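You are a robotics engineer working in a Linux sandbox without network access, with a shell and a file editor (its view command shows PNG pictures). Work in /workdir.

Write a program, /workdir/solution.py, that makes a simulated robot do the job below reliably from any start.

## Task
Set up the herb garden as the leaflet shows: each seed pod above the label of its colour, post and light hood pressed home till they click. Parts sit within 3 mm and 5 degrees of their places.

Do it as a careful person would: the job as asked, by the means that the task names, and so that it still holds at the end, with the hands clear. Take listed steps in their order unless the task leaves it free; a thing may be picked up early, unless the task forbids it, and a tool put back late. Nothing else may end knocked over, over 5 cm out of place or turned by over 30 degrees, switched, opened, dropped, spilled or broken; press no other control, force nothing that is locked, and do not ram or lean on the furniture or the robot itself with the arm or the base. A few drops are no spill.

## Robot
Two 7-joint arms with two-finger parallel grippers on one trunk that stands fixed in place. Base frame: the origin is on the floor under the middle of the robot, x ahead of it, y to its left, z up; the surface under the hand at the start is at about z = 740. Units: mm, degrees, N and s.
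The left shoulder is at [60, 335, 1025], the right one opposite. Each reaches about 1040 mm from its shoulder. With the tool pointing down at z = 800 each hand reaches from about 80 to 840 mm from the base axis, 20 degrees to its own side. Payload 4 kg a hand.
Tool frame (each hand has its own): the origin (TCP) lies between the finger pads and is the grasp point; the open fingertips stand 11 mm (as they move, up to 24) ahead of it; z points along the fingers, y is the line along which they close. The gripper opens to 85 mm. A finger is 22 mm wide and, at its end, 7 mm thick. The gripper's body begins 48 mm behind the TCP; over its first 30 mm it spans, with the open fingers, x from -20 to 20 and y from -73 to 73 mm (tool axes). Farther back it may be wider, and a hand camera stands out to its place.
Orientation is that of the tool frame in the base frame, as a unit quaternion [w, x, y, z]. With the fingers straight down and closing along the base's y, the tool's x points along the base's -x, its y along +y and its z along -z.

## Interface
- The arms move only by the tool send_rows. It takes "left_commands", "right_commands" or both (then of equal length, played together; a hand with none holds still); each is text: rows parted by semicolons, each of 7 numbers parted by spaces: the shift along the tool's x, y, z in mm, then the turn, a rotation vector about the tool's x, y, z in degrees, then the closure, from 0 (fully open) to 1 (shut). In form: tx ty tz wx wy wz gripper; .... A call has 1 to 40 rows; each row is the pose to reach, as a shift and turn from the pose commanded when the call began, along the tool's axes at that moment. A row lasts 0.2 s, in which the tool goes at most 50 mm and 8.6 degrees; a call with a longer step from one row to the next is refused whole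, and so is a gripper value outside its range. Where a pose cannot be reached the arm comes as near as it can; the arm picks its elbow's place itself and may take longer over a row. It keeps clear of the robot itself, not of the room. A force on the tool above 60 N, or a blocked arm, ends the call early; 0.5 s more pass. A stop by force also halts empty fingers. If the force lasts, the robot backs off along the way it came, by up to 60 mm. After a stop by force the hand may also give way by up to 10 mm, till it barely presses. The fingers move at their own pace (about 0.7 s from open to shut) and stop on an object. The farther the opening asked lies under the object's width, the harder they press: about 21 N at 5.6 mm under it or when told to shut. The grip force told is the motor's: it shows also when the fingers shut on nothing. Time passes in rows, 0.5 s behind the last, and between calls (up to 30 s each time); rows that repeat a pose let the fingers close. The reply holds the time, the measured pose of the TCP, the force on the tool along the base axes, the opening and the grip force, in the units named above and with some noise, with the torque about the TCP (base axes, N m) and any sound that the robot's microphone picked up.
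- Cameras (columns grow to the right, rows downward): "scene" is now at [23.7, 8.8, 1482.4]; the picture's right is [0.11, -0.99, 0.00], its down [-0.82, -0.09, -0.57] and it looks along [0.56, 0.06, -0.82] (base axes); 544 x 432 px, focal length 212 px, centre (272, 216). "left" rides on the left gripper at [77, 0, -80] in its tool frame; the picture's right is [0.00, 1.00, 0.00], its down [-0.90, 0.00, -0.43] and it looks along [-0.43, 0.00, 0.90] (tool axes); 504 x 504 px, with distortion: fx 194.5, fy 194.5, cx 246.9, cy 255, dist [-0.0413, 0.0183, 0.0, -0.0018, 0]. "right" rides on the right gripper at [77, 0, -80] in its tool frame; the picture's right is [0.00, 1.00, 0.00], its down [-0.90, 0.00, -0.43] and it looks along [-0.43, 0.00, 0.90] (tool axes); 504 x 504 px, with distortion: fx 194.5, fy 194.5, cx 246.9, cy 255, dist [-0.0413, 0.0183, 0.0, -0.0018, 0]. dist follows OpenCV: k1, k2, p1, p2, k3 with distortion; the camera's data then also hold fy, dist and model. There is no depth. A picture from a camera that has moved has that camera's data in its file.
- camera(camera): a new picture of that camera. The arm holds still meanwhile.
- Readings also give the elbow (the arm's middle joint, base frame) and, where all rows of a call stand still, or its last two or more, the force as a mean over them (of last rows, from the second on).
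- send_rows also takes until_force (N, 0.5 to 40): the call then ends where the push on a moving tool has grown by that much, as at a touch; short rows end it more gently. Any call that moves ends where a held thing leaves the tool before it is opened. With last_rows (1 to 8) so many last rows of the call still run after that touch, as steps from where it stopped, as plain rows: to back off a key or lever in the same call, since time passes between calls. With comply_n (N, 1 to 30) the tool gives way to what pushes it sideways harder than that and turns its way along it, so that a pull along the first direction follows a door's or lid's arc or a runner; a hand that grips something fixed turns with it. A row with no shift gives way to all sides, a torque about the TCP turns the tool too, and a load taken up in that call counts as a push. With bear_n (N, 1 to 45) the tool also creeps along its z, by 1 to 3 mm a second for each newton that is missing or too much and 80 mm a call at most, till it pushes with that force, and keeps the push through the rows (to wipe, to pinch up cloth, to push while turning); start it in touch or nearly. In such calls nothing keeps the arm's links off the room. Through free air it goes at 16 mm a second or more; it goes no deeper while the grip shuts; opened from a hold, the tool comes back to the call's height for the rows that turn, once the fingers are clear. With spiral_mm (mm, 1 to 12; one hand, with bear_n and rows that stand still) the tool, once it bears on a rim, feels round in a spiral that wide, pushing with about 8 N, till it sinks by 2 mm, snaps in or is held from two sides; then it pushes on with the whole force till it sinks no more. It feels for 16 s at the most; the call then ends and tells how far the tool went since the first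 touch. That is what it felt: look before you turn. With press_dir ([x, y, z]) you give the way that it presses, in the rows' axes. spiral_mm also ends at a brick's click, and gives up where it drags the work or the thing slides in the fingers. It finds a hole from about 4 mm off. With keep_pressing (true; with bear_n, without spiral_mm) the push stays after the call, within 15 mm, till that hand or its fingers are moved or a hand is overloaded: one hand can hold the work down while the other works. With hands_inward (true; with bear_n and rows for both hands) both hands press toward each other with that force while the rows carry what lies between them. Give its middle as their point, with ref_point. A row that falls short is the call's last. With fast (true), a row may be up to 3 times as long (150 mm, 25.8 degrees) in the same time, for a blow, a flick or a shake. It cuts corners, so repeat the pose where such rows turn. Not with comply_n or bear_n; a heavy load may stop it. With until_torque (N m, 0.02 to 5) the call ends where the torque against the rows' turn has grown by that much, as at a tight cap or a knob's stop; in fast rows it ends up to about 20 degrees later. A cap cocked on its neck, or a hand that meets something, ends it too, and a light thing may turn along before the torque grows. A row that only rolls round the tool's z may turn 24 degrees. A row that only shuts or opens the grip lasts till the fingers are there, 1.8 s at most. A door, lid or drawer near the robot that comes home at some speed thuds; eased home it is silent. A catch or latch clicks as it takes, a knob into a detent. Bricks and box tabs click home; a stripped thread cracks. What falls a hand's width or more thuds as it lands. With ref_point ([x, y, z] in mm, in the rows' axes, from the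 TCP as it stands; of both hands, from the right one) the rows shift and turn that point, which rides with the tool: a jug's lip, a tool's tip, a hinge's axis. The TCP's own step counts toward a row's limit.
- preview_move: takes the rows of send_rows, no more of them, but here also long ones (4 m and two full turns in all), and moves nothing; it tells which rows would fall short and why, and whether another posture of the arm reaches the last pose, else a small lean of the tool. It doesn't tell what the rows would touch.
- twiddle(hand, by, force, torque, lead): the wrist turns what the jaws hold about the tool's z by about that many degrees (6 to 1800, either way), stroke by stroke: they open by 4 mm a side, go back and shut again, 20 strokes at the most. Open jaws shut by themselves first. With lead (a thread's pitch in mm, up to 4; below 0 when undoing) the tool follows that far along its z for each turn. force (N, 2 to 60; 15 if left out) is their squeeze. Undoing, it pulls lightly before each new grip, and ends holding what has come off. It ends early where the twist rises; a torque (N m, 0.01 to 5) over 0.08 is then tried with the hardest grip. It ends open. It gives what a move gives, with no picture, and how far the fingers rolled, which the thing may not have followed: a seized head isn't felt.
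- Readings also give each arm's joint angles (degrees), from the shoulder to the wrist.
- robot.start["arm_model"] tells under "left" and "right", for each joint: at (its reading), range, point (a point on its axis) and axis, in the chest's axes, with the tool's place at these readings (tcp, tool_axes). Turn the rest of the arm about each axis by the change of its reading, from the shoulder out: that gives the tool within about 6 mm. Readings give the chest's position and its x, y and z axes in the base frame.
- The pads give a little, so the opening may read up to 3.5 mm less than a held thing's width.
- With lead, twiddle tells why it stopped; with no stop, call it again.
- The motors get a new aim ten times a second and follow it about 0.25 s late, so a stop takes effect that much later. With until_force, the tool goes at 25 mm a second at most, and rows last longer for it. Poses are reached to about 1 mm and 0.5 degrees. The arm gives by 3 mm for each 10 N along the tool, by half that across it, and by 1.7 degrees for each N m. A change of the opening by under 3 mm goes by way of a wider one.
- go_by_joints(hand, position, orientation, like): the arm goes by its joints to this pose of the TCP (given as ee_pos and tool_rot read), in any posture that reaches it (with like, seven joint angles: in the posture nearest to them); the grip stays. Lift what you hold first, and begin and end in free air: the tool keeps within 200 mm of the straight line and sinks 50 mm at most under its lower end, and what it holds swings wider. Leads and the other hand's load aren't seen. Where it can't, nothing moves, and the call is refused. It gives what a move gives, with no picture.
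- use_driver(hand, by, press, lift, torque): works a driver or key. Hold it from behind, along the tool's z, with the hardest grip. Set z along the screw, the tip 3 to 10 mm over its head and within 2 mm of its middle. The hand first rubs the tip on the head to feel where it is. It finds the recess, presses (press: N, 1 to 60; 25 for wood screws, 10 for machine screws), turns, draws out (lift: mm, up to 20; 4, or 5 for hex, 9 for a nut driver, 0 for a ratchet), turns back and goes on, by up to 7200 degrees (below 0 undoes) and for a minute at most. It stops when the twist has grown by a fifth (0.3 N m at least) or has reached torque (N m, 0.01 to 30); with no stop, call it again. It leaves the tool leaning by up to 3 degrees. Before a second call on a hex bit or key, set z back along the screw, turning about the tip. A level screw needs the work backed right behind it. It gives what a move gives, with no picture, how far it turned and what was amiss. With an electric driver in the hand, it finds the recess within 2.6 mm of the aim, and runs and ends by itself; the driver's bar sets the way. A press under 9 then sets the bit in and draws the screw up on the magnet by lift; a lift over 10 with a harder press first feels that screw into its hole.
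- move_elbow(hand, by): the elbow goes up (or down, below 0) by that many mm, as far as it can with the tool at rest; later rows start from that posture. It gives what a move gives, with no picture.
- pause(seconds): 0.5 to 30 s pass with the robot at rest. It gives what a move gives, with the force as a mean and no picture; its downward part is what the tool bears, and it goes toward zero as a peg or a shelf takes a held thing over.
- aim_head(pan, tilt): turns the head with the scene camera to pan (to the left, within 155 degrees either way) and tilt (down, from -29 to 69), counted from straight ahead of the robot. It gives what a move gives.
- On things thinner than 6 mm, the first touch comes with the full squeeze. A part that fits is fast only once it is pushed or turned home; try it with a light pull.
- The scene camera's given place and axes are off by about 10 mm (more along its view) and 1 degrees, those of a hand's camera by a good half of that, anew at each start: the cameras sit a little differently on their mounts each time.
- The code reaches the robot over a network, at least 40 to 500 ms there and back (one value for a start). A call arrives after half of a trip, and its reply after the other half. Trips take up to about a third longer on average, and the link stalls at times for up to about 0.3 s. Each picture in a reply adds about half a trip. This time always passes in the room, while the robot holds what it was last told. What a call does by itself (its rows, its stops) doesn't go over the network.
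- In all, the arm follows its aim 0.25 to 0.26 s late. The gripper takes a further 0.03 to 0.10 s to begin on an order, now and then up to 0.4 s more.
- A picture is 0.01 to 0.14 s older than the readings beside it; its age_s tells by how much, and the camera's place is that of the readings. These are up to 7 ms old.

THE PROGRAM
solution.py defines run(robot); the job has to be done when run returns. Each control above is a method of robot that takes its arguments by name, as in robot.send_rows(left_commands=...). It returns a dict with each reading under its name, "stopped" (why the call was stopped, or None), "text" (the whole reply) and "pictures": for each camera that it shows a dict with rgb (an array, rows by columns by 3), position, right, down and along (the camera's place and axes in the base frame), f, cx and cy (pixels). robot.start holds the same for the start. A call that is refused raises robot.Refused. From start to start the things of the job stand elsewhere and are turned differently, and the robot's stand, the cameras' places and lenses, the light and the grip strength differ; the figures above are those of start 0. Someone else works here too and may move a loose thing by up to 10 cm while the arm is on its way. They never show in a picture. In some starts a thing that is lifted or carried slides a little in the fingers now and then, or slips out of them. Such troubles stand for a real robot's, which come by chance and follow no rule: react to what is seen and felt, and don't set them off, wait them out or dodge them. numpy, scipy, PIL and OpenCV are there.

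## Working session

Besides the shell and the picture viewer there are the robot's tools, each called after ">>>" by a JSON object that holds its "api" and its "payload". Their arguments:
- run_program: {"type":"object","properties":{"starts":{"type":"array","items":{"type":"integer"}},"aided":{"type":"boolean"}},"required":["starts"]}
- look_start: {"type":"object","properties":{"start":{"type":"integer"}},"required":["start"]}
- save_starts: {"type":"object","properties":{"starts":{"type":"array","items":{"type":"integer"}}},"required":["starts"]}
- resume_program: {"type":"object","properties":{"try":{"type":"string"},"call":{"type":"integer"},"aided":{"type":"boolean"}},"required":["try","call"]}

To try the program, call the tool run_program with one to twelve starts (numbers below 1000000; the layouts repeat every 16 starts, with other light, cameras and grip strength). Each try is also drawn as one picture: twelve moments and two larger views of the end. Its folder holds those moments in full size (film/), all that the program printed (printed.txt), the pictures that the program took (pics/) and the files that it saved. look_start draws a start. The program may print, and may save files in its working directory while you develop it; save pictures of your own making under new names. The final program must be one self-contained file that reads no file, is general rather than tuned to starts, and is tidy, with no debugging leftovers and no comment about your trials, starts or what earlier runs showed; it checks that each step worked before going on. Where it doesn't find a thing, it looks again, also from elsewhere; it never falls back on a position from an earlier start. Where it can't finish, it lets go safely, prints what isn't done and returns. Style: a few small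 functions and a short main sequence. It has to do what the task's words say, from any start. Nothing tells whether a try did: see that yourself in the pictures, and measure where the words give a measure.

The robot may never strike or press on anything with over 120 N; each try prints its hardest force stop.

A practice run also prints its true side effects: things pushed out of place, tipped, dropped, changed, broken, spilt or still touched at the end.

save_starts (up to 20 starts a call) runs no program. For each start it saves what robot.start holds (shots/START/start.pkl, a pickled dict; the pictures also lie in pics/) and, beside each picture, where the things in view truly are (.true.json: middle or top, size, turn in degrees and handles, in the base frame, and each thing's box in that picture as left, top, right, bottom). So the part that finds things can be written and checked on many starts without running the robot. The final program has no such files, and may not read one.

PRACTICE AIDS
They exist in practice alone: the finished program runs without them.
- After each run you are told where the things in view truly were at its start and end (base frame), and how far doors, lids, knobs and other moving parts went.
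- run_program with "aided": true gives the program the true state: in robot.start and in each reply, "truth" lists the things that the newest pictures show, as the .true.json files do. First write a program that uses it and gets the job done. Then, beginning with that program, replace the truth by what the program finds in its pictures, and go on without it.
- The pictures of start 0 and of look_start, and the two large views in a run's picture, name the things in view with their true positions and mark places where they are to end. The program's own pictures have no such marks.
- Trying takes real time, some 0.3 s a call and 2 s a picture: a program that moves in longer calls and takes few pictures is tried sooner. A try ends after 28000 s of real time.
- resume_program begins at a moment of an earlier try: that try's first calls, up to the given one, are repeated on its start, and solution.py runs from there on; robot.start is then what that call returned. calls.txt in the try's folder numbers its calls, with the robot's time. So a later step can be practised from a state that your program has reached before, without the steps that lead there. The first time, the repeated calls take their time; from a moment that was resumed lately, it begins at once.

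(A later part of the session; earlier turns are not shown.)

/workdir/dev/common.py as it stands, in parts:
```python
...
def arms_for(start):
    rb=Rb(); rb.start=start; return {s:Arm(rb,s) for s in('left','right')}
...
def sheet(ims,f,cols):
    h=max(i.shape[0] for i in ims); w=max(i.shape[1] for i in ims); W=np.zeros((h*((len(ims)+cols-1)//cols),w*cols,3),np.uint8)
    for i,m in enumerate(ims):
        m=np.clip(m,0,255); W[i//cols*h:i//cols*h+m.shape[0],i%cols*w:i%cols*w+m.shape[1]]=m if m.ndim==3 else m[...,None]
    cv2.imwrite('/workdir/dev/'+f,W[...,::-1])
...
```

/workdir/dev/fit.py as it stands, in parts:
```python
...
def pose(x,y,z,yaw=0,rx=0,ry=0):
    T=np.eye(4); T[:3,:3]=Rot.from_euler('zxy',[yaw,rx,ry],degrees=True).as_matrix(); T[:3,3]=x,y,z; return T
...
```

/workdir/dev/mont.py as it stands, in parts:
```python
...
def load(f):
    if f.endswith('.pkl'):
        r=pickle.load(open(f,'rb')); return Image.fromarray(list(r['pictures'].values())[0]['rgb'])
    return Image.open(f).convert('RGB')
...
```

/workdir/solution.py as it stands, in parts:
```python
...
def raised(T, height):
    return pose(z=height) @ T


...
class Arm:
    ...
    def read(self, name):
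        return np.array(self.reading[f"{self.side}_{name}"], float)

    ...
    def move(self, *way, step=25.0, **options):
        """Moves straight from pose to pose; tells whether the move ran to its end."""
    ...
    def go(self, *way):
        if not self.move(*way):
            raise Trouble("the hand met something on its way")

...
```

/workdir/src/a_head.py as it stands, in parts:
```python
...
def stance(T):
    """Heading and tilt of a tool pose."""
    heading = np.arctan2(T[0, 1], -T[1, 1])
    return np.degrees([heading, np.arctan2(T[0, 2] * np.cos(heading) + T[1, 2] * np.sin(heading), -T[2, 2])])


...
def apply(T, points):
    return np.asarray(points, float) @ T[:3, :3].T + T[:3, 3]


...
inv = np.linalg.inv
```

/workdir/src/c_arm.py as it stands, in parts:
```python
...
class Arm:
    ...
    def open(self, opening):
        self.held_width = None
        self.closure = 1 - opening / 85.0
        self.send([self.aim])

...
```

```bash
cd /workdir; sed -n 160,240p runs/013_start53/log.txt | cut -c1-170; echo; sed -n 172,198p runs/013_start60/log.txt | cut -c1-170; awk '$1>=228 && $1<=275' runs/013_start53/spy.txt | cut -c1-190
```

```text
    230 measure dome [0.93] d [-0.  0.  0.] -0.0 err [-0.5  0.4  0.5  0.   0. ]
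    232 measure dome [0.82] d [0.1 0.2 0. ] 0.0 err [-0.5  0.6  0.5  0.   0. ]
    234 measure dome [0.88] d [0.3 0.9 0. ] 0.0 err [-0.2  0.5 -0.5  0.   0. ]
    237 aim_at dome [0.94] d [1.2 1.  0.2] -0.0 err [-0.1  0.5  0.5  0.   0.7]
    237 find_garden_again deck [0.96] d [ 0.4  0.8 -0. ] -0.0 err [-0.6  1.6 -0.   0.1  0. ]
    239 aim_at dome [0.84] d [1.3 0.9 0.4] -0.0 err [-0.5  0.3  0.1  0.   0.3]
    239 find_garden_again deck [0.95] d [-0.1  0.3 -0. ] 0.0 err [-0.7  1.9 -0.   0.1  0. ]
  in 0.4 call 240
    243 find_garden_again deck [0.95] d [ 0.  -1.1 -0. ] -0.0 err [-0.6  0.8 -0.   0.1  0. ]
    243 shows_seated dome [0.92] d [0.1 0.6 2. ] 0.0 err [-0.6  0.1  2.   0.   1.1]
STEP ('post', 0, 68.0) call 243
  plan 0.32 right [ 692. -226.] [71. 10.] [91. 10.] w 18
    247 is_as_thought post [0.9] d [0.4 0.1 0. ] 1.0 err [-0.4  1.  -0.   0.7  0. ]
    247 measure post [0.86] d [ 0. -0.  0.] 0.0 err [-0.4  1.  -0.   0.7  0. ]
    249 measure post [0.74] d [0.1 0.3 0. ] -0.0 err [-0.2  1.3 -0.   0.7  0. ]
    251 measure post [0.82] d [0.1 0.2 0. ] 2.5 err [ 0.8  1.4 -0.   3.2  0. ]
    254 find_garden_again deck [0.96] d [-0.2 -0.3 -0. ] 0.0 err [-0.8  0.5 -0.   0.1  0. ]
    256 find_garden_again deck [0.95] d [ 0.  -0.1 -0. ] 0.0 err [-0.8  0.4 -0.   0.1  0. ]
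    259 find_garden_again deck [0.95] d [-0.   0.1 -0. ] -0.0 err [-0.8  0.5 -0.   0.1  0. ]
    262 find_garden_again deck [0.93] d [ 0.  -0.1 -0. ] -0.0 err [-0.8  0.4 -0.   0.1  0. ]
    265 find_garden_again deck [0.94] d [-0.1  0.1 -0. ] 0.0 err [-0.8  0.5 -0.   0.1  0. ]
    268 find_garden_again deck [0.95] d [-0.1 -0.2 -0. ] -0.0 err [-1.   0.3 -0.   0.1  0. ]
    271 find_garden_again deck [0.95] d [ 0.1  0.1 -0. ] -0.0 err [-0.9  0.4 -0.   0.1  0. ]
    274 find_garden_again deck [0.93] d [-0.   0.2 -0. ] 0.0 err [-0.9  0.6 -0.   0.1  0. ]
    277 find_garden_again deck [0.95] d [-0.2 -0.3 -0. ] -0.0 err [-1.1  0.3 -0.   0.1  0. ]
    280 find_garden_again deck [0.96] d [ 0.1  0.1 -0. ] -0.0 err [-0.9  0.3 -0.   0.1  0. ]
    283 find_garden_again deck [0.95] d [ 0.1  0.1 -0. ] 0.0 err [-0.9  0.4 -0.   0.1  0. ]
    286 find_garden_again deck [0.97] d [ 0.2  0.  -0. ] 0.0 err [-0.6  0.5 -0.   0.1  0. ]
    289 find_garden_again deck [0.96] d [-0.4  0.1 -0. ] 0.0 err [-1.   0.6 -0.   0.1  0. ]
! TROUBLE advance the post does not go in call 297
STEP ('post', 0, 68.0) call 297
survey 317 ('green', 'blue', 'red', 'yellow') [555.2  -5.3] -89 [('hood', 695, 453, 752, 0), ('post', 693, -224, 831, 0)] [[-3.2, 1.9, 11.9, -0.2, 0.2, 0.5], [-0.7, 2.6, 
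  plan 0.33 right [ 693. -224.] [73. 10.] [91. 10.] w 18
    321 is_as_thought post [0.92] d [ 0.5 -0.1  0. ] -0.3 err [ 0.1  1.5 -0.   0.4  0. ]
    321 measure post [0.91] d [0. 0. 0.] -0.1 err [ 0.1  1.5 -0.   0.3  0. ]
    323 measure post [0.81] d [-0.   0.3  0. ] -0.3 err [ 0.1  1.7 -0.   0.   0. ]
    325 measure post [0.76] d [0.1 0.3 0. ] 3.1 err [ 0.2  1.1 -0.   2.1  0. ]
    328 find_garden_again deck [0.94] d [-0.2 -0.6 -0. ] 0.1 err [-1.   0.2 -0.   0.1  0. ]
    330 find_garden_again deck [0.95] d [-0.   0.2 -0. ] 0.0 err [-1.   0.4 -0.   0.1  0. ]
    333 find_garden_again deck [0.94] d [ 0.  -0.1 -0. ] 0.0 err [-1.   0.3 -0.   0.1  0. ]
    336 find_garden_again deck [0.96] d [ 0.2  0.  -0. ] -0.0 err [-0.8  0.3 -0.   0.1  0. ]
    339 find_garden_again deck [0.95] d [-0.   0.2 -0. ] -0.0 err [-0.9  0.5 -0.   0.1  0. ]
    342 find_garden_again deck [0.96] d [-0.1 -0.1 -0. ] 0.0 err [-1.   0.4 -0.   0.1  0. ]
    345 find_garden_again deck [0.94] d [ 0.2 -0.  -0. ] 0.0 err [-0.8  0.4 -0.   0.1  0. ]
    348 find_garden_again deck [0.93] d [ 0.2 -0.  -0. ] -0.0 err [-0.6  0.3 -0.   0.1  0. ]
    351 find_garden_again deck [0.93] d [-0.4  0.2 -0. ] 0.0 err [-1.   0.6 -0.   0.2  0. ]
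    354 find_garden_again deck [0.95] d [ 0.  -0.3 -0. ] -0.1 err [-1.   0.3 -0.   0.1  0. ]
    357 find_garden_again deck [0.95] d [ 0. -0. -0.] 0.0 err [-1.   0.3 -0.   0.1  0. ]
    360 find_garden_again deck [0.94] d [-0.1  0.1 -0. ] 0.0 err [-1.   0.3 -0.   0.1  0. ]
    363 find_garden_again deck [0.96] d [-0.  -0.1 -0. ] -0.1 err [-1.1  0.2 -0.   0.1  0. ]
! TROUBLE advance the post does not go in call 371
STEP ('post', 0, 68.0) call 371
survey 391 ('green', 'blue', 'red', 'yellow') [555.1  -5.3] -89 [('hood', 695, 453, 752, 0), ('post', 691, -225, 831, 0)] [[-3.2, 1.9, 11.9, -0.2, 0.2, 0.5], [-0.7, 2.6, 
  plan 0.32 right [ 691. -225.] [70. 10.] [91. 10.] w 18
    395 is_as_thought post [0.83] d [0.6 0.3 0. ] 2.9 err [-0.1  0.7 -0.  -0.5  0. ]
    395 measure post [0.85] d [0. 0. 0.] 0.2 err [-0.1  0.7 -0.  -0.3  0. ]
    397 measure post [0.69] d [-0.1  0.3  0. ] 0.1 err [-0.2  1.  -0.  -0.3  0. ]
    399 measure post [0.83] d [0.3 0.2 0. ] 1.8 err [ 0.1  1.2 -0.   1.6  0. ]
    402 find_garden_again deck [0.95] d [-0.1 -0.7 -0. ] 0.1 err [-0.9  0.  -0.   0.1  0. ]
    404 find_garden_again deck [0.95] d [ 0.2  0.4 -0. ] -0.0 err [-0.8  0.5 -0.   0.1  0. ]
    407 find_garden_again deck [0.95] d [ 0.   0.1 -0. ] 0.0 err [-0.7  0.5 -0.   0.1  0. ]
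  in 1.6 call 408
  pressed 0.1 True
    413 find_garden_again deck [0.97] d [-0.3 -0.9 -0. ] -0.3 err [-1.1  0.6 -0.  -0.2  0. ]
    413 shows_seated post [0.71] d [-6.6 -0.4  0.6] -0.2 err [-3.3  0.4  0.5  1.6  2.4]
STEP ('hood', 0, 0) call 413
  plan 2.34 left [695. 453.] [-61. -10.] [-179.  -10.] w 44
    418 measure hood [0.88] d [ 0.7  0.2 -0.1] 0.1 err [-1.3  1.2 -0.1 -0.4  0. ]
    420 measure hood [0.76] d [-0.   0.2  0. ] -0.0 err [-1.3  1.4 -0.1 -0.4  0. ]
    422 measure hood [0.7] d [ 1.2  0.8 -0. ] 0.1 err [ 0.8  2.2 -0.1 -0.3  0. ]
    425 find_garden_again deck [0.] d [0. 0. 0.] -0.0 err [-1.1  0.6  0.  -0.2  0. ]
! TROUBLE advance the garden is not where it was call 431
STEP ('hood', 0, 0) call 431
survey 452 ('green', 'blue', 'red', 'yellow') [554.9  -6. ] -89 [('hood', 696, 452, 752, 0)] [[-3.2, 1.9, 11.9, -0.2, 0.2, 0.5], [-0.7, 2.6, 3.2, -0.1, 0.1, -0.3]]
  plan 2.35 left [696. 452.] [-61. -10.] [-179.  -10.] w 44
    455 measure hood [0.92] d [ 0.4  0.  -0. ] -0.0 err [-0.6  1.3 -0.  -0.4  0. ]
    457 measure hood [0.72] d [-0.2  0.1 -0. ] 0.0 err [-0.8  1.5 -0.1 -0.4  0. ]
    459 measure hood [0.76] d [1.5 0.8 0. ] 0.2 err [ 0.6  2.2 -0.  -0.2  0. ]
    462 find_garden_again deck [0.] d [0. 0. 0.] -0.0 err [-1.1  1.   0.  -0.2  0. ]
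! TROUBLE advance the garden is not where it was call 468
STEP ('hood', 0, 0) call 468

    265 find_garden_again deck [0.93] d [-0.4  0.  -0. ] -0.1 err [ 0.7  0.2 -0.  -0.3  0. ]
    267 aim_at dome [0.83] d [ 0.1  0.1 -0.5] 0.0 err [ 1.5  0.5 -0.5 -0.   0.2]
    267 find_garden_again deck [0.91] d [ 0.2 -0.  -0. ] -0.1 err [ 0.9  0.2 -0.  -0.3  0. ]
  in 0.0 call 268
    271 find_garden_again deck [0.95] d [ 0.2 -0.2 -0. ] 0.0 err [ 1.1 -0.  -0.  -0.3  0. ]
    271 shows_seated dome [0.84] d [0.8 1.6 1.7] 0.1 err [1.6 0.5 1.7 0.  1.7]
STEP ('post', 0, 68.0) call 271
  plan 2.33 right [ 777. -193.] [16. 20.] [20. 20.] w 26.2
    275 is_as_thought post [0.79] d [ 1.6  0.7 -0. ] 1.6 err [ 1.7 -0.3 -0.   1.   0. ]
    275 measure post [0.8] d [ 0.  0. -0.] 0.1 err [ 1.7 -0.3 -0.   1.1  0. ]
    277 measure post [0.74] d [ 0.3  0.3 -0. ] -0.5 err [ 1.9  0.  -0.   0.6  0. ]
    279 measure post [0.77] d [-0.1 -0.   0. ] -0.2 err [ 1.8  0.  -0.   0.4  0. ]
    282 find_garden_again deck [0.96] d [-0.3 -0.5 -0. ] 0.1 err [ 0.8 -0.5 -0.  -0.2  0. ]
    284 find_garden_again deck [0.96] d [-0.   0.3 -0. ] -0.0 err [ 0.7 -0.2 -0.  -0.2  0. ]
    287 find_garden_again deck [0.94] d [-0.1 -0.1 -0. ] -0.0 err [ 0.7 -0.2 -0.  -0.2  0. ]
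  in 1.2 call 289
  pressed 0.1 True
    294 find_garden_again deck [0.93] d [ 0.3 -0.7 -0. ] 0.0 err [ 1.   0.1 -0.  -0.2  0. ]
    294 shows_seated post [0.67] d [ 0.4 -3.5 -0.6] 0.2 err [ 2.1 -2.1 -0.6 -0.1  1.4]
STEP ('hood', 0, 0) call 294
  plan 2.43 left [521. 489.] [-84. -10.] [-177.  -10.] w 44
    299 measure hood [0.91] d [-0.4 -1.4 -0. ] 0.0 err [ 0.7  0.  -0.  -0.4  0. ]
    301 measure hood [0.71] d [-0.1  0.2  0. ] -0.0 err [ 0.6  0.2  0.  -0.5  0. ]
    303 measure hood [0.68] d [0.7 0.3 0. ] -0.1 err [0.4 0.6 0.  0.5 0. ]
    307 find_garden_again deck [0.] d [0. 0. 0.] 0.0 err [ 1.   0.1  0.  -0.2  0. ]
! TROUBLE advance the garden is not where it was call 314
STEP ('hood', 0, 0) call 314
228 go_b swing 428.4 right [493.6, -344.9, 1010.2] w 53.9 F [-0.6, -0.1, 0.0] [6, 7, 5, 110, 7, 44, -20]  
229 send come_over 433.2 right [793.4, -351.9, 824.6] w 53.9 F [0.1, 0.1, 0.5] [1, 56, 2, 60, 5, 44, -18]  
231 send pick 436.3 right [793.1, -351.3, 775.0] w 53.9 F [1.0, 0.5, 0.0] [1, 60, 2, 62, 5, 39, -19]  
233 send shut 437.9 right [793.2, -351.3, 775.3] w 42.9 F [-0.5, -0.3, 1.3] [1, 60, 2, 62, 5, 39, -19]  
235 send pick 439.2 right [792.5, -351.4, 825.0] w 42.9 F [-0.1, 0.0, 0.1] [1, 56, 2, 61, 5, 44, -18]  
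236 send carry 445.7 right [556.6, -121.9, 906.0] w 42.9 F [-0.3, -0.8, 0.4] [-6, 34, -31, 96, 5, 39, 39]  
238 send insert 447.0 right [555.1, -121.8, 880.5] w 42.9 F [-0.6, -0.6, -0.3] [-5, 36, -30, 98, 7, 35, 38]  
240 send insert 452.6 right [555.0, -121.5, 852.8] w 42.9 F [-0.4, -0.6, 0.4] [-4, 39, -29, 100, 8, 31, 38] stopped in row 25 (right hand): the force on the tool changed by as mu 
241 send open 453.6 right [555.0, -121.5, 852.8] w 55.6 F [-0.7, 0.7, -0.5] [-4, 39, -29, 100, 8, 31, 38]  
242 send let_go 455.0 right [555.3, -122.4, 908.4] w 55.6 F [0.5, -0.1, -0.1] [-6, 34, -31, 96, 6, 39, 39]  
244 send rise 456.9 right [554.7, -121.3, 1009.7] w 55.6 F [-1.1, 0.4, -0.1] [-7, 27, -33, 86, 2, 55, 39]  
245 go_b swing 459.3 right [677.0, -231.3, 1009.6] w 55.6 F [0.1, 0.6, -0.7] [4, 43, -1, 50, -9, 83, 67]  
246 send come_over 460.6 right [691.0, -228.5, 965.4] w 30.4 F [0.1, -0.4, -1.2] [4, 46, -1, 52, -9, 78, 67]  
248 send pick 463.8 right [691.4, -228.7, 915.4] w 30.4 F [-0.3, -0.2, 0.1] [4, 48, -2, 58, -9, 70, 69]  
250 send shut 465.1 right [691.4, -228.5, 916.1] w 18.1 F [-0.3, -0.2, 0.9] [4, 48, -2, 58, -9, 70, 70]  
252 send pick 466.4 right [691.9, -229.1, 965.8] w 18.1 F [0.4, 0.1, 0.7] [4, 47, -2, 51, -8, 78, 68]  
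253 send carry 470.9 right [622.2, -6.8, 1012.7] w 18.1 F [0.3, -0.1, -0.5] [23, 47, -6, 42, -4, 86, 62]  
255 send insert 472.2 right [622.8, -8.4, 988.4] w 18.1 F [-0.5, 0.1, -0.2] [24, 47, -4, 46, -6, 82, 63]  
257 send insert 475.3 right [622.5, -6.8, 977.6] w 18.1 F [-1.0, 0.8, -0.2] [24, 47, -4, 48, -6, 80, 63] stopped in row 12 (right hand): the force on the tool changed by as mu 
258 send insert 476.3 right [622.2, -7.7, 987.6] w 18.1 F [-0.5, -0.2, 0.9] [24, 47, -4, 46, -6, 82, 63]  
260 send insert 479.5 right [622.3, -6.4, 977.3] w 18.1 F [0.4, 1.2, -0.2] [24, 47, -4, 48, -6, 80, 63] stopped in row 12 (right hand): the force on the tool changed by as mu 
261 send insert 480.5 right [622.3, -7.6, 987.2] w 18.1 F [0.0, -0.1, -0.9] [24, 47, -4, 46, -6, 82, 63]  
263 send insert 483.7 right [622.8, -6.5, 977.2] w 18.1 F [1.0, 1.1, 0.7] [24, 47, -4, 48, -6, 80, 63] stopped in row 12 (right hand): the force on the tool changed by as mu 
264 send insert 484.6 right [623.3, -6.7, 987.9] w 18.1 F [-0.1, -0.2, -0.5] [24, 47, -4, 46, -6, 82, 63]  
266 send insert 487.7 right [621.9, -7.3, 977.9] w 18.1 F [0.7, -0.3, 0.0] [24, 47, -5, 48, -6, 80, 63] stopped in row 12 (right hand): the force on the tool changed by as mu 
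267 send insert 488.7 right [621.6, -7.9, 987.8] w 18.1 F [-0.6, -0.3, -0.2] [24, 47, -5, 47, -6, 82, 63]  
269 send insert 491.8 right [623.5, -6.7, 977.6] w 18.1 F [-0.5, 0.9, 0.0] [24, 48, -5, 48, -6, 80, 63] stopped in row 12 (right hand): the force on the tool changed by as mu 
270 send insert 492.8 right [623.4, -7.6, 987.3] w 18.1 F [-0.2, 0.4, -0.8] [24, 47, -5, 46, -6, 82, 63]  
272 send insert 495.9 right [622.5, -6.1, 977.2] w 18.1 F [0.7, -0.3, 0.7] [24, 47, -5, 48, -6, 80, 63] stopped in row 12 (right hand): the force on the tool changed by as mu 
273 send insert 496.9 right [621.7, -6.2, 987.5] w 18.1 F [0.4, -0.4, -1.2] [24, 47, -5, 46, -6, 82, 62]  
275 send insert 500.0 right [622.7, -7.0, 977.6] w 18.1 F [0.3, 0.7, -0.2] [23, 47, -5, 48, -6, 80, 63] stopped in row 12 (right hand): the force on the tool changed by as mu 
```

```bash
cd /workdir/dev; cat > t22.py <<'E'
from common import *
np.set_printoptions(suppress=True,linewidth=220,precision=1)
def pics(d,name,wh=('aim_at',)):
    for f in sorted(glob.glob(d+'/c*.pkl'),key=lambda f:int(f.split('/c')[-1][:-4])):
        r=pickle.load(open(f,'rb'))
        yield int(f.split('/c')[-1][:-4]),r
for s,ks in ((53,(249,251,254,256,259,262,325,330,399,404,407,413)),(60,(277,279,282,284,287,294))):
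    d=f'/workdir/runs/013_start{s}'
    for k in ks:
        r=pickle.load(open(f'{d}/c{k:03d}.pkl','rb')); a=arms_for(r['readings'])['right']
        t=[t for t in r['truth'] if 'post' in t['name'] and 'stand' not in t['name']]
        if k==ks[0]: print([t for t in r['truth'] if 'post' in t['name'] or 'tank' in t['name']])
        t=t[0]; print(s,k,r['where'][-1],t['centre'],t['yaw'],t['tilt'],'in tool',apply(inv(a.pose),t['centre']),'stance',stance(a.pose),'roll',np.degrees(a.pose[2,1]).round(2),[(q['centre'],q['yaw']) for q in r['truth'] if 'deck' in q['name']])
ims=[]
for s,k in ((53,251),(53,256),(60,284),(53,425)):
    r=pickle.load(open(f'/workdir/runs/013_start{s}/c{k:03d}.pkl','rb')); ims.append(list(r['pictures'].values())[0]['rgb'])
sheet(ims,'a.png',2)
E
python3 t22.py
```

```text
[{'name': 'herb garden tank', 'centre': [574.0, -5.0, 775.0], 'size': [300.0, 136.0, 70.0], 'yaw': -89.0, 'tilt': 0, 'foot_top_z': [740.0, 810.0]}, {'name': 'lamp post', 'centre': [693.0, -227.0, 831.0], 'size': [28.0, 18.0, 170.0], 'yaw': -109.0, 'tilt': 0, 'foot_top_z': [746.0, 916.0]}]
53 249 pick [693.0, -227.0, 831.0] -109.0 0 in tool [-12.8   1.   83.4] stance [71.4 10.2] roll -0.03 [([556.0, -6.0, 819.0], -89.0)]
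53 251 pick [692.0, -227.0, 831.0] -109.0 0 in tool [-13.5   0.1  84. ] stance [71.9 10.2] roll 0.02 [([556.0, -6.0, 819.0], -89.0)]
53 254 aim_at [623.0, -5.0, 928.0] -92.0 0 in tool [-13.4   0.8  83.7] stance [88.8 10.3] roll -0.03 [([556.0, -6.0, 819.0], -89.0)]
53 256 aim_at [623.0, -6.0, 903.0] -92.0 0 in tool [-12.8   0.1  84.5] stance [88.7 10.2] roll 0.05 [([556.0, -6.0, 819.0], -89.0)]
53 259 aim_at [623.0, -6.0, 903.0] -92.0 0 in tool [-13.3   0.7  83.6] stance [88.7 10.2] roll 0.05 [([556.0, -6.0, 819.0], -89.0)]
53 262 aim_at [623.0, -6.0, 902.0] -92.0 0 in tool [-13.5   0.6  84.1] stance [88.7 10.2] roll 0.05 [([556.0, -6.0, 819.0], -89.0)]
53 325 pick [693.0, -225.0, 831.0] -107.0 0 in tool [-12.6   0.4  84. ] stance [72.5 10. ] roll -0.06 [([556.0, -6.0, 819.0], -89.0)]
53 330 aim_at [623.0, -6.0, 902.0] -91.0 0 in tool [-13.4   0.6  84.4] stance [88.7 10. ] roll 0.13 [([556.0, -6.0, 819.0], -89.0)]
53 399 pick [692.0, -225.0, 831.0] -107.0 0 in tool [-12.1   0.9  83.6] stance [72.8  9.9] roll -0.11 [([556.0, -6.0, 819.0], -89.0)]
53 404 aim_at [623.0, -6.0, 903.0] -91.0 0 in tool [-12.5   0.6  83.9] stance [89.5 10.1] roll -0.2 [([556.0, -6.0, 819.0], -89.0)]
53 407 aim_at [623.0, -6.0, 903.0] -91.0 0 in tool [-12.3   0.5  83.1] stance [89.5 10.1] roll -0.2 [([556.0, -6.0, 819.0], -89.0)]
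53 413 shows_seated [623.0, -5.0, 855.0] -91.0 0 in tool [-18.8   0.8 123. ] stance [89.4  9.9] roll -0.21 [([556.0, -7.0, 819.0], -89.0)]
[{'name': 'herb garden tank', 'centre': [629.0, 36.0, 775.0], 'size': [300.0, 136.0, 70.0], 'yaw': -87.0, 'tilt': 0, 'foot_top_z': [740.0, 810.0]}, {'name': 'lamp post', 'centre': [777.0, -192.0, 831.0], 'size': [28.0, 18.0, 170.0], 'yaw': -91.0, 'tilt': 0, 'foot_top_z': [746.0, 916.0]}]
60 277 pick [777.0, -192.0, 831.0] -91.0 0 in tool [-23.5   2.6  81.7] stance [17.6 19.9] roll 0.06 [([612.0, 35.0, 819.0], -87.0)]
60 279 pick [777.0, -192.0, 831.0] -91.0 0 in tool [-23.5   2.6  81.4] stance [17.6 20. ] roll 0.08 [([612.0, 35.0, 819.0], -87.0)]
60 282 aim_at [680.0, 37.0, 928.0] -87.0 0 in tool [-24.2   3.1  81.5] stance [21.1 20.2] roll -0.11 [([612.0, 35.0, 819.0], -87.0)]
60 284 aim_at [679.0, 36.0, 902.0] -87.0 0 in tool [-24.1   3.4  81.8] stance [21.1 20.2] roll -0.11 [([612.0, 35.0, 819.0], -87.0)]
60 287 aim_at [678.0, 36.0, 903.0] -87.0 0 in tool [-24.4   2.6  81.4] stance [21.  20.1] roll 0.22 [([612.0, 35.0, 819.0], -87.0)]
60 294 shows_seated [679.0, 38.0, 855.0] -87.0 0 in tool [-37.5   2.2 119.4] stance [21.1 20. ] roll -0.02 [([612.0, 34.0, 819.0], -87.0)]
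```

View /workdir/dev/a.png

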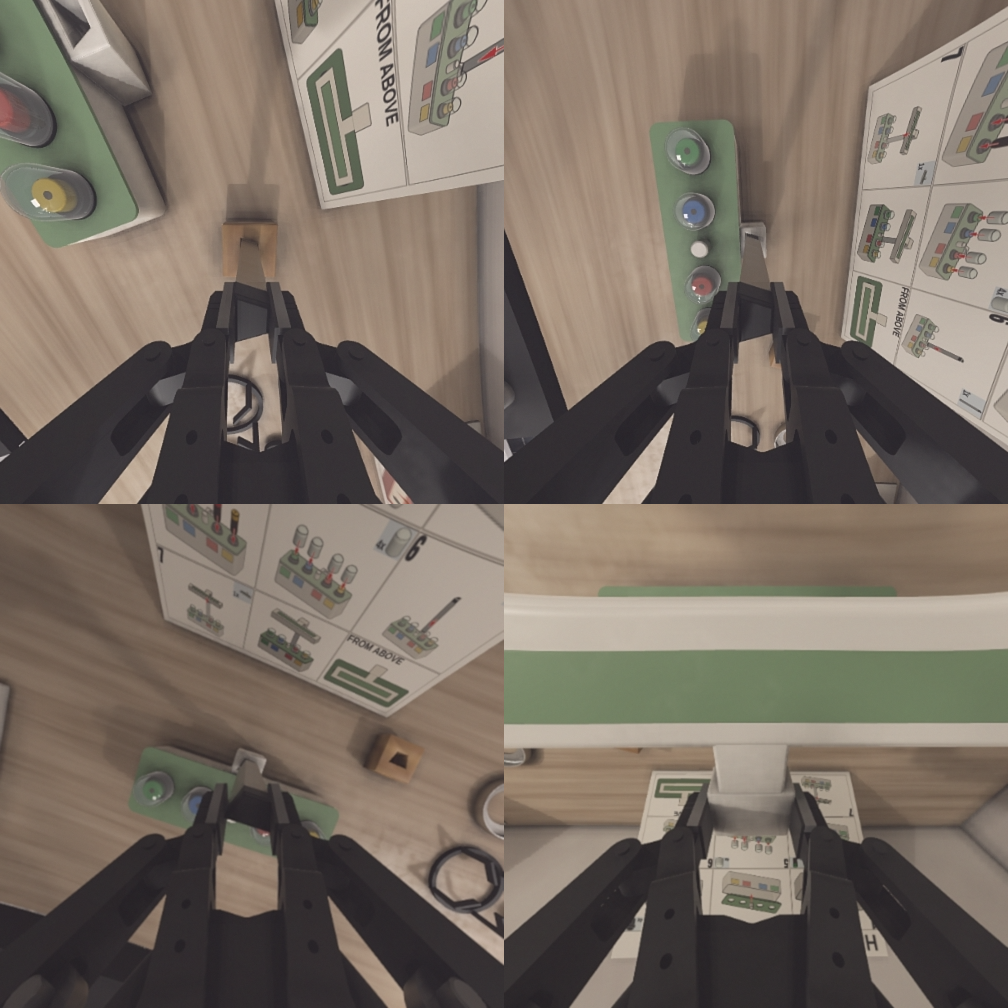

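```bash
cd /workdir/dev; grep -A200 "STEP ('post'" ../runs/013_start50/log.txt | grep -v find_garden_again | cut -c1-130 | head -70; cat > t22.py <<'E'
from common import *
ims=[]
def crop(s,k,x,y,h=50):
    r=pickle.load(open(f'/workdir/runs/013_start{s}/c{k:03d}.pkl','rb')); im=list(r['pictures'].values())[0]['rgb']
    ims.append(cv2.resize(im[max(y-h,0):y+h,x-h:x+h],None,fx=5,fy=5,interpolation=cv2.INTER_CUBIC)*1.3)
crop(53,251,100,50);crop(53,256,250,250);crop(60,284,250,265);crop(53,247,130,110)
sheet(ims,'a.png',2)
E
python3 t22.py
```

```text
STEP ('post', 0, 68.0) call 306
  plan 0.62 right [ 695. -204.] [-97. -10.] [-20. -10.] w 18
    310 is_as_thought post [0.82] d [ 0.3 -1.6 -0. ] -0.2 err [-0.1 -2.3 -0.  -0.5  0. ]
    310 measure post [0.82] d [0. 0. 0.] 0.0 err [-0.1 -2.3 -0.  -0.5  0. ]
    312 measure post [0.63] d [ 0.1  0.9 -0. ] -0.4 err [ 0.  -1.4 -0.  -0.9  0. ]
    314 measure post [0.49] d [-0.1 -0.8  0. ] -1.9 err [-0.1 -2.2 -0.  -2.9  0. ]
! TROUBLE advance the post does not go in call 360
STEP ('post', 0, 68.0) call 360
survey 380 ('green', 'blue', 'red', 'yellow') [395.7 -31.3] -20 [('hood', 581, 471, 752, 0), ('post', 695, -205, 831, 0)] [[-3.4, 
  plan 0.62 right [ 695. -205.] [-97. -10.] [-20. -10.] w 18
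    384 is_as_thought post [0.81] d [ 0.  -0.7 -0. ] -0.3 err [-1.1 -2.4 -0.  -0.3  0. ]
    384 measure post [0.81] d [-0. -0. -0.] 0.1 err [-1.1 -2.4 -0.  -0.3  0. ]
    386 measure post [0.62] d [-0.1 -1.6 -0. ] -0.5 err [-1.2 -4.1 -0.  -0.7  0. ]
    388 measure post [0.48] d [0.5 0.5 0. ] -3.3 err [ 0.3 -3.5 -0.  -4.   0. ]
! TROUBLE advance the post does not go in call 434
STEP ('post', 0, 68.0) call 434
survey 454 ('green', 'blue', 'red', 'yellow') [396.  -31.3] -20 [('hood', 581, 470, 752, 0), ('post', 695, -204, 831, 0)] [[-3.4, 
  plan 0.61 right [ 695. -204.] [-96. -10.] [-20. -10.] w 18
    458 is_as_thought post [0.76] d [-0.2 -0.7  0. ] -1.6 err [-0.2 -2.1 -0.  -0.1  0. ]
    458 measure post [0.76] d [-0.  0.  0.] -0.0 err [-0.2 -2.1 -0.  -0.1  0. ]
    460 measure post [0.65] d [-0.3 -1.8 -0. ] 0.6 err [-0.4 -3.9 -0.   0.5  0. ]
    462 measure post [0.57] d [0.3 0.8 0. ] -4.9 err [-0.1 -3.2 -0.  -4.4  0. ]
! TROUBLE advance the post does not go in call 508
STEP ('post', 0, 68.0) call 508
survey 528 ('green', 'blue', 'red', 'yellow') [395.8 -31.2] -20 [('hood', 581, 470, 752, 0), ('post', 695, -204, 831, 0)] [[-3.4, 
  plan 0.66 right [ 695. -204.] [-101.  -10.] [-20. -10.] w 18
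    532 is_as_thought post [0.77] d [ 0.1 -1.   0. ] 3.3 err [-0.2 -1.4 -0.  -0.7  0. ]
    532 measure post [0.77] d [0. 0. 0.] 0.1 err [-0.2 -1.4 -0.  -0.6  0. ]
    534 measure post [0.55] d [-0.3 -2.2 -0. ] -0.7 err [-0.5 -3.6 -0.  -1.3  0. ]
    536 measure post [0.58] d [0.9 2.6 0. ] -0.6 err [-0.6 -1.  -0.  -1.9  0. ]
! TROUBLE advance the post does not go in call 582
STEP ('post', 0, 68.0) call 582
survey 602 ('green', 'blue', 'red', 'yellow') [395.6 -31.3] -20 [('hood', 581, 471, 752, 0), ('post', 696, -205, 831, 0)] [[-3.4, 
  plan 0.64 right [ 696. -205.] [-99. -10.] [-20. -10.] w 18
    606 is_as_thought post [0.78] d [-0.1 -0.7  0. ] 1.2 err [-0.4 -2.2 -0.   0.1  0. ]
    606 measure post [0.79] d [-0.  0.  0.] 0.0 err [-0.4 -2.2 -0.   0.2  0. ]
    608 measure post [0.62] d [-0.3 -1.4 -0. ] 0.3 err [-0.6 -3.6 -0.   0.5  0. ]
    610 measure post [0.55] d [-0.4  1.5  0. ] -2.5 err [-0.1 -2.1 -0.  -2.  -1. ]
! TROUBLE advance the post does not go in call 656
STEP ('post', 0, 68.0) call 656
survey 676 ('green', 'blue', 'red', 'yellow') [395.9 -31.4] -20 [('hood', 581, 470, 752, 0), ('post', 695, -205, 831, 0)] [[-3.4, 
  plan 0.64 right [ 695. -205.] [-99. -10.] [-20. -10.] w 18
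    680 is_as_thought post [0.8] d [-0.3 -0.5 -0. ] 0.9 err [-0.9 -1.6 -0.   0.2  0. ]
    680 measure post [0.82] d [ 0. -0. -0.] -0.2 err [-0.8 -1.6 -0.  -0.   0. ]
    682 measure post [0.68] d [-0.2 -1.9 -0. ] 0.6 err [-1.  -3.5 -0.   0.6  0. ]
    684 measure post [0.55] d [0.2 1.4 0. ] -3.3 err [ 0.2 -2.2 -0.  -2.8  0. ]
! TROUBLE advance the post does not go in call 730
STEP ('post', 0, 68.0) call 730
survey 750 ('green', 'blue', 'red', 'yellow') [395.8 -31.2] -20 [('hood', 581, 471, 752, 0), ('post', 694, -204, 831, 0)] [[-3.4, 
  plan 0.65 right [ 694. -204.] [-100.  -10.] [-20. -10.] w 18
    754 is_as_thought post [0.82] d [-0.1 -1.1  0. ] 1.5 err [-0.3 -2.2 -0.  -0.4  0. ]
    754 measure post [0.81] d [-0. -0.  0.] -0.0 err [-0.3 -2.2 -0.  -0.4  0. ]
    756 measure post [0.67] d [ 0.2  0.1 -0. ] -1.3 err [-0.1 -2.1 -0.  -1.7  0. ]
    758 measure post [0.63] d [ 0.5 -0.5  0. ] -1.8 err [-0.6 -2.6 -0.  -3.5  0. ]
! TROUBLE advance the post does not go in call 804
STEP ('post', 0, 68.0) call 804
survey 824 ('green', 'blue', 'red', 'yellow') [395.6 -31.4] -20 [('hood', 581, 471, 752, 0), ('post', 695, -204, 831, 0)] [[-3.4, 
  plan 0.66 right [ 695. -204.] [-101.  -10.] [-20. -10.] w 18
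    828 is_as_thought post [0.82] d [-0.3 -0.4  0. ] 2.2 err [-1.1 -1.9 -0.  -0.6  0. ]
    828 measure post [0.82] d [0. 0. 0.] 0.2 err [-1.1 -1.8 -0.  -0.5  0. ]
    830 measure post [0.62] d [-0.2 -1.7 -0. ] -1.0 err [-1.2 -3.6 -0.  -1.5  0. ]
    832 measure post [0.64] d [-0.  -0.3 -0. ] 3.6 err [-1.2 -3.9 -0.   2.2  0. ]
! TROUBLE advance the post does not go in call 878
STEP ('post', 0, 68.0) call 878
survey 898 ('green', 'blue', 'red', 'yellow') [395.7 -31.5] -20 [('hood', 581, 470, 752, 0), ('post', 696, -204, 831, 0)] [[-3.4, 
  plan 0.67 right [ 696. -204.] [-102.  -10.] [-20. -10.] w 18
    902 is_as_thought post [0.8] d [-0.3 -0.6  0. ] 2.3 err [-1.2 -1.6 -0.  -1.3  0. ]
    902 measure post [0.79] d [-0. -0.  0.] 0.1 err [-1.2 -1.7 -0.  -1.2  0. ]
    904 measure post [0.63] d [-0.2 -2.1 -0. ] 0.0 err [-1.4 -3.7 -0.  -1.1  0. ]
    906 measure post [0.69] d [ 0.5  2.4 -0. ] 0.8 err [-0.9 -1.3 -0.   0.7  0. ]
```

View /workdir/dev/a.png

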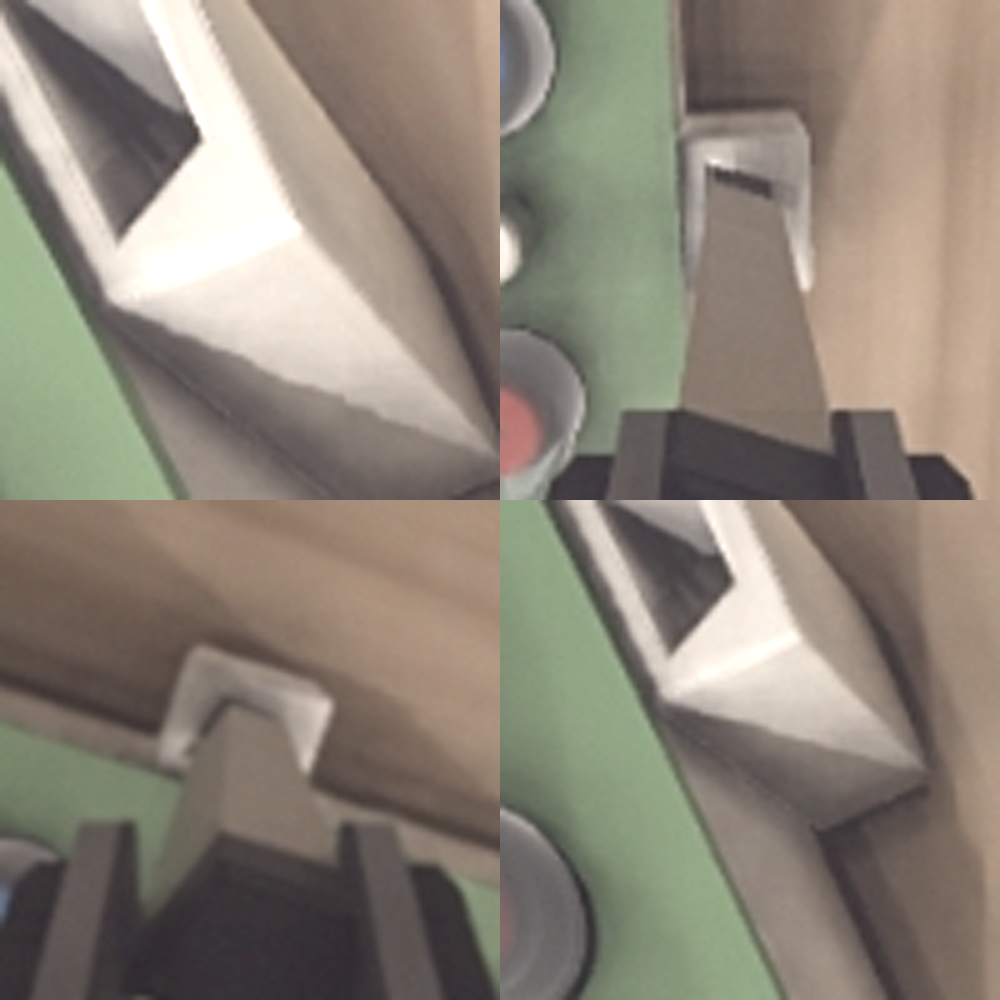

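```bash
cd /workdir; ls runs/013_start53 | grep -v pkl; sed -n 402,409p runs/013_start53/calls.txt | cut -c1-120;  sed -n 304,309p runs/013_start60/calls.txt | cut -c1-120; awk '$1>=300 && $1<=309' runs/013_start60/spy.txt | cut -c1-150;  awk '$1>=915 && $1<=960' runs/013_start50/spy.txt | cut -c1-230 | tail -12
cat > dev/exp1.py <<'E'

def run(robot):
    np.set_printoptions(suppress=True,precision=1,linewidth=200)
    f=open('log.txt','w')
    side='right' if robot.start['right_grip_width']<50 else 'left'
    arm=Arm(robot,side); arm.closure=1.0
    B=arm.pose
    if side=='right':
        B=pose(*B[:3,3])@pose(yaw=1.6)@pose(*-B[:3,3])@B; depth=20
    else:
        B=raised(B,-25); depth=15
    arm.go(B)
    for force in (3,12):
        for axis in (0,1):
            for d in (0,1,-1,2,-2,3,-3,4.5,-4.5):
                S=pose(*(d*np.eye(3)[axis]))@B
                arm.go(S)
                arm.move(raised(S,-depth),step=1.3,until_force=force)
                print(force,axis,d,arm.pose[:3,3]-B[:3,3],arm.read('ft_force'),arm.read('torque'),arm.opening,'snap' in arm.reading['text'],file=f,flush=True)
                arm.go(raised(arm.aim,B[2,3]-arm.aim[2,3]))
        r=robot.camera(camera=side)
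        print([t for t in r['truth'] if t['name'].split()[-1] in('post','hood','deck')],arm.pose[:3,3],file=f,flush=True)
E
cat src/[a-y]_*.py dev/exp1.py > solution.py
```

```text
calls.txt
film.png
log.txt
printed.txt
solution.py
spy.txt
402 709.1 s camera
403 710.3 s send_rows
404 710.4 s camera
405 713.5 s send_rows
406 714.5 s send_rows
407 714.6 s camera
408 723.4 s send_rows
409 725.5 s send_rows
304 597.2 s send_rows
305 606.0 s send_rows
306 607.3 s send_rows
307 607.5 s camera
308 608.9 s send_rows
309 617.8 s send_rows
300 send pick 593.3 left [514.6, 552.0, 765.5] w 56.2 F [-0.6, -0.8, -0.9] [-19, 45, 2, 98, 15, 35, 93]  
302 send shut 595.4 left [514.4, 551.9, 765.6] w 44.0 F [0.5, 0.5, -0.6] [-19, 45, 2, 98, 15, 35, 93]  
304 send pick 597.2 left [514.5, 552.1, 816.2] w 44.0 F [-0.3, -0.5, -1.2] [-19, 40, 2, 96, 13, 42, 95]  
305 send carry 606.0 left [676.3, 37.7, 998.1] w 44.0 F [0.1, 0.2, -2.0] [20, 52, -25, 39, 26, 84, 141]  
306 send carry 607.3 left [676.6, 37.1, 997.9] w 44.0 F [-0.1, -0.7, -1.0] [20, 52, -25, 38, 26, 85, 141]  
308 send fit_in 608.9 left [678.2, 37.8, 1028.1] w 44.0 F [0.6, 0.5, -0.7] [22, 52, -25, 31, 26, 91, 143]  
309 send carry 617.8 left [514.8, 553.8, 810.2] w 44.0 F [0.3, 1.0, -2.0] [-20, 41, 1, 96, 13, 41, 95]  
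944 send insert 1972.0 right [421.2, 31.4, 978.2] w 18.0 F [0.1, -0.2, 0.5] [30, 35, -17, 72, 1, 78, -64] stopped in row 10 (right hand): the force on the tool changed by as mu 
945 send insert 1973.3 right [419.7, 32.0, 987.9] w 18.0 F [0.8, 0.4, -0.9] [30, 35, -17, 71, 1, 80, -65]  
947 send insert 1977.1 right [422.0, 32.5, 977.3] w 18.0 F [0.6, -0.7, 0.2] [30, 36, -17, 72, 1, 78, -65] stopped in row 12 (right hand): the force on the tool changed by as mu 
948 send insert 1978.3 right [420.5, 31.9, 987.9] w 18.0 F [0.2, -0.2, -0.3] [30, 35, -17, 71, 1, 80, -65]  
950 send insert 1981.8 right [419.9, 31.7, 978.4] w 18.0 F [0.2, 0.6, -0.4] [30, 35, -17, 73, 1, 78, -64] stopped in row 10 (right hand): the force on the tool changed by as mu 
951 send insert 1983.0 right [419.5, 30.1, 988.6] w 18.0 F [0.3, 0.8, -0.8] [30, 35, -17, 72, 1, 79, -65]  
953 send insert 1987.0 right [422.2, 31.1, 977.1] w 18.0 F [0.0, -0.1, -0.2] [30, 35, -17, 73, 0, 77, -64] stopped in row 13 (right hand): the force on the tool changed by as mu 
954 send insert 1988.2 right [422.8, 31.4, 989.2] w 18.0 F [0.3, -0.9, -0.3] [30, 35, -17, 71, 0, 79, -64]  
956 send insert 1992.0 right [421.2, 32.4, 977.1] w 18.0 F [0.4, -1.2, -0.8] [31, 35, -17, 73, 1, 77, -65] stopped in row 12 (right hand): the force on the tool changed by as mu 
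957 send insert 1993.2 right [420.2, 32.4, 989.2] w 18.0 F [0.6, 1.4, -1.6] [31, 35, -17, 71, 0, 80, -65]  
959 send insert 1997.0 right [421.3, 31.2, 977.8] w 18.0 F [0.3, 1.2, 0.3] [30, 35, -17, 73, 0, 78, -64] stopped in row 12 (right hand): the force on the tool changed by as mu 
960 send insert 1998.4 right [421.0, 29.5, 987.8] w 18.0 F [-0.2, -0.2, -0.4] [30, 34, -17, 72, 0, 79, -64]  
```

>>> {"api": "resume_program", "payload": {"try": "013_start53", "call": 406, "aided": true}}

```text
start 53: the program ran to its end; ended at 911 s after 111 calls; force stops 0; side effects: garden post is still touched; picture: runs/014_start53/film.png
truly, at the start (base frame, mm): herb garden tank middle [573.0, -5.0, 775.0], turned -89.0 degrees; planting deck middle [723.0, 0.0, 755.0], turned -90.0 degrees; net pot middle [444.0, 106.0, 759.0], turned 19.0 degrees; green seed pod middle [543.0, 222.0, 763.0], turned 124.0 degrees; sprouting dome middle [408.0, -158.0, 758.0], turned -111.0 degrees; net pot middle [365.0, 208.0, 759.0], turned -3.0 degrees; blue seed pod middle [657.0, 213.0, 763.0], turned -52.0 degrees; sprouting dome middle [798.0, -353.0, 758.0], turned -33.0 degrees; net pot middle [418.0, 35.0, 759.0], turned 61.0 degrees; red seed pod middle [841.0, 251.0, 763.0], turned 109.0 degrees; sprouting dome middle [396.0, -33.0, 758.0], turned -13.0 degrees; net pot middle [719.0, 287.0, 759.0], turned -94.0 degrees; yellow seed pod middle [740.0, 193.0, 763.0], turned 174.0 degrees; sprouting dome middle [467.0, -253.0, 758.0], turned 50.0 degrees; lamp post middle [693.0, -227.0, 831.0], turned -109.0 degrees; grow light hood middle [682.0, 479.0, 752.0], turned 29.0 degrees
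truly, at the end (base frame, mm): herb garden tank middle [572.0, -12.0, 775.0], turned -90.0 degrees; planting deck middle [554.0, -12.0, 819.0], turned -90.0 degrees; net pot middle [554.0, 34.0, 806.0], turned -23.0 degrees; green seed pod middle [554.0, 100.0, 814.0], turned 109.0 degrees; sprouting dome middle [554.0, 34.0, 836.0], turned -97.0 degrees; net pot middle [554.0, -60.0, 806.0], turned -1.0 degrees; blue seed pod middle [554.0, 34.0, 814.0], turned -79.0 degrees; sprouting dome middle [554.0, -124.0, 836.0], turned 42.0 degrees; net pot middle [554.0, 99.0, 806.0], turned 74.0 degrees; red seed pod middle [554.0, -61.0, 814.0], turned 49.0 degrees; sprouting dome middle [554.0, 99.0, 836.0], turned -25.0 degrees; net pot middle [554.0, -124.0, 806.0], turned -123.0 degrees; yellow seed pod middle [554.0, -125.0, 814.0], turned 175.0 degrees; sprouting dome middle [554.0, -59.0, 836.0], turned 65.0 degrees; lamp post middle [623.0, -12.0, 903.0], turned -89.0 degrees; grow light hood middle [682.0, 479.0, 752.0], turned 29.0 degrees
```

>>> {"api": "resume_program", "payload": {"try": "013_start60", "call": 306, "aided": true}}

```text
start 60: the program ran to its end; ended at 835 s after 111 calls; force stops 0; side effects: garden hood is still touched; picture: runs/015_start60/film.png
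truly, at the start (base frame, mm): herb garden tank middle [628.0, 36.0, 775.0], turned -87.0 degrees; planting deck middle [773.0, 50.0, 755.0], turned -90.0 degrees; net pot middle [437.0, 200.0, 759.0], turned -167.0 degrees; green seed pod middle [569.0, 350.0, 763.0], turned -176.0 degrees; sprouting dome middle [563.0, -187.0, 758.0], turned 24.0 degrees; net pot middle [503.0, 288.0, 759.0], turned 33.0 degrees; blue seed pod middle [742.0, 236.0, 763.0], turned 13.0 degrees; sprouting dome middle [409.0, -217.0, 758.0], turned 62.0 degrees; net pot middle [622.0, 246.0, 759.0], turned 81.0 degrees; red seed pod middle [496.0, 181.0, 763.0], turned -145.0 degrees; sprouting dome middle [467.0, 117.0, 758.0], turned 106.0 degrees; net pot middle [684.0, 250.0, 759.0], turned 94.0 degrees; yellow seed pod middle [792.0, 439.0, 763.0], turned 179.0 degrees; sprouting dome middle [483.0, 9.0, 758.0], turned -25.0 degrees; lamp post middle [777.0, -192.0, 831.0], turned -91.0 degrees; grow light hood middle [517.0, 518.0, 752.0], turned 6.0 degrees
truly, at the end (base frame, mm): herb garden tank middle [629.0, 36.0, 775.0], turned -87.0 degrees; planting deck middle [612.0, 34.0, 819.0], turned -87.0 degrees; net pot middle [615.0, -13.0, 806.0], turned -162.0 degrees; green seed pod middle [606.0, 146.0, 814.0], turned 156.0 degrees; sprouting dome middle [614.0, -13.0, 836.0], turned 43.0 degrees; net pot middle [617.0, -78.0, 806.0], turned 32.0 degrees; blue seed pod middle [609.0, 82.0, 814.0], turned -14.0 degrees; sprouting dome middle [617.0, -77.0, 836.0], turned 80.0 degrees; net pot middle [607.0, 146.0, 806.0], turned 72.0 degrees; red seed pod middle [615.0, -13.0, 814.0], turned -139.0 degrees; sprouting dome middle [609.0, 82.0, 836.0], turned 94.0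 degrees; net pot middle [609.0, 82.0, 806.0], turned 22.0 degrees; yellow seed pod middle [617.0, -77.0, 814.0], turned 134.0 degrees; sprouting dome middle [607.0, 146.0, 836.0], turned -37.0 degrees; lamp post middle [679.0, 38.0, 855.0], turned -87.0 degrees; grow light hood middle [642.0, 35.0, 984.0], turned -87.0 degrees
```

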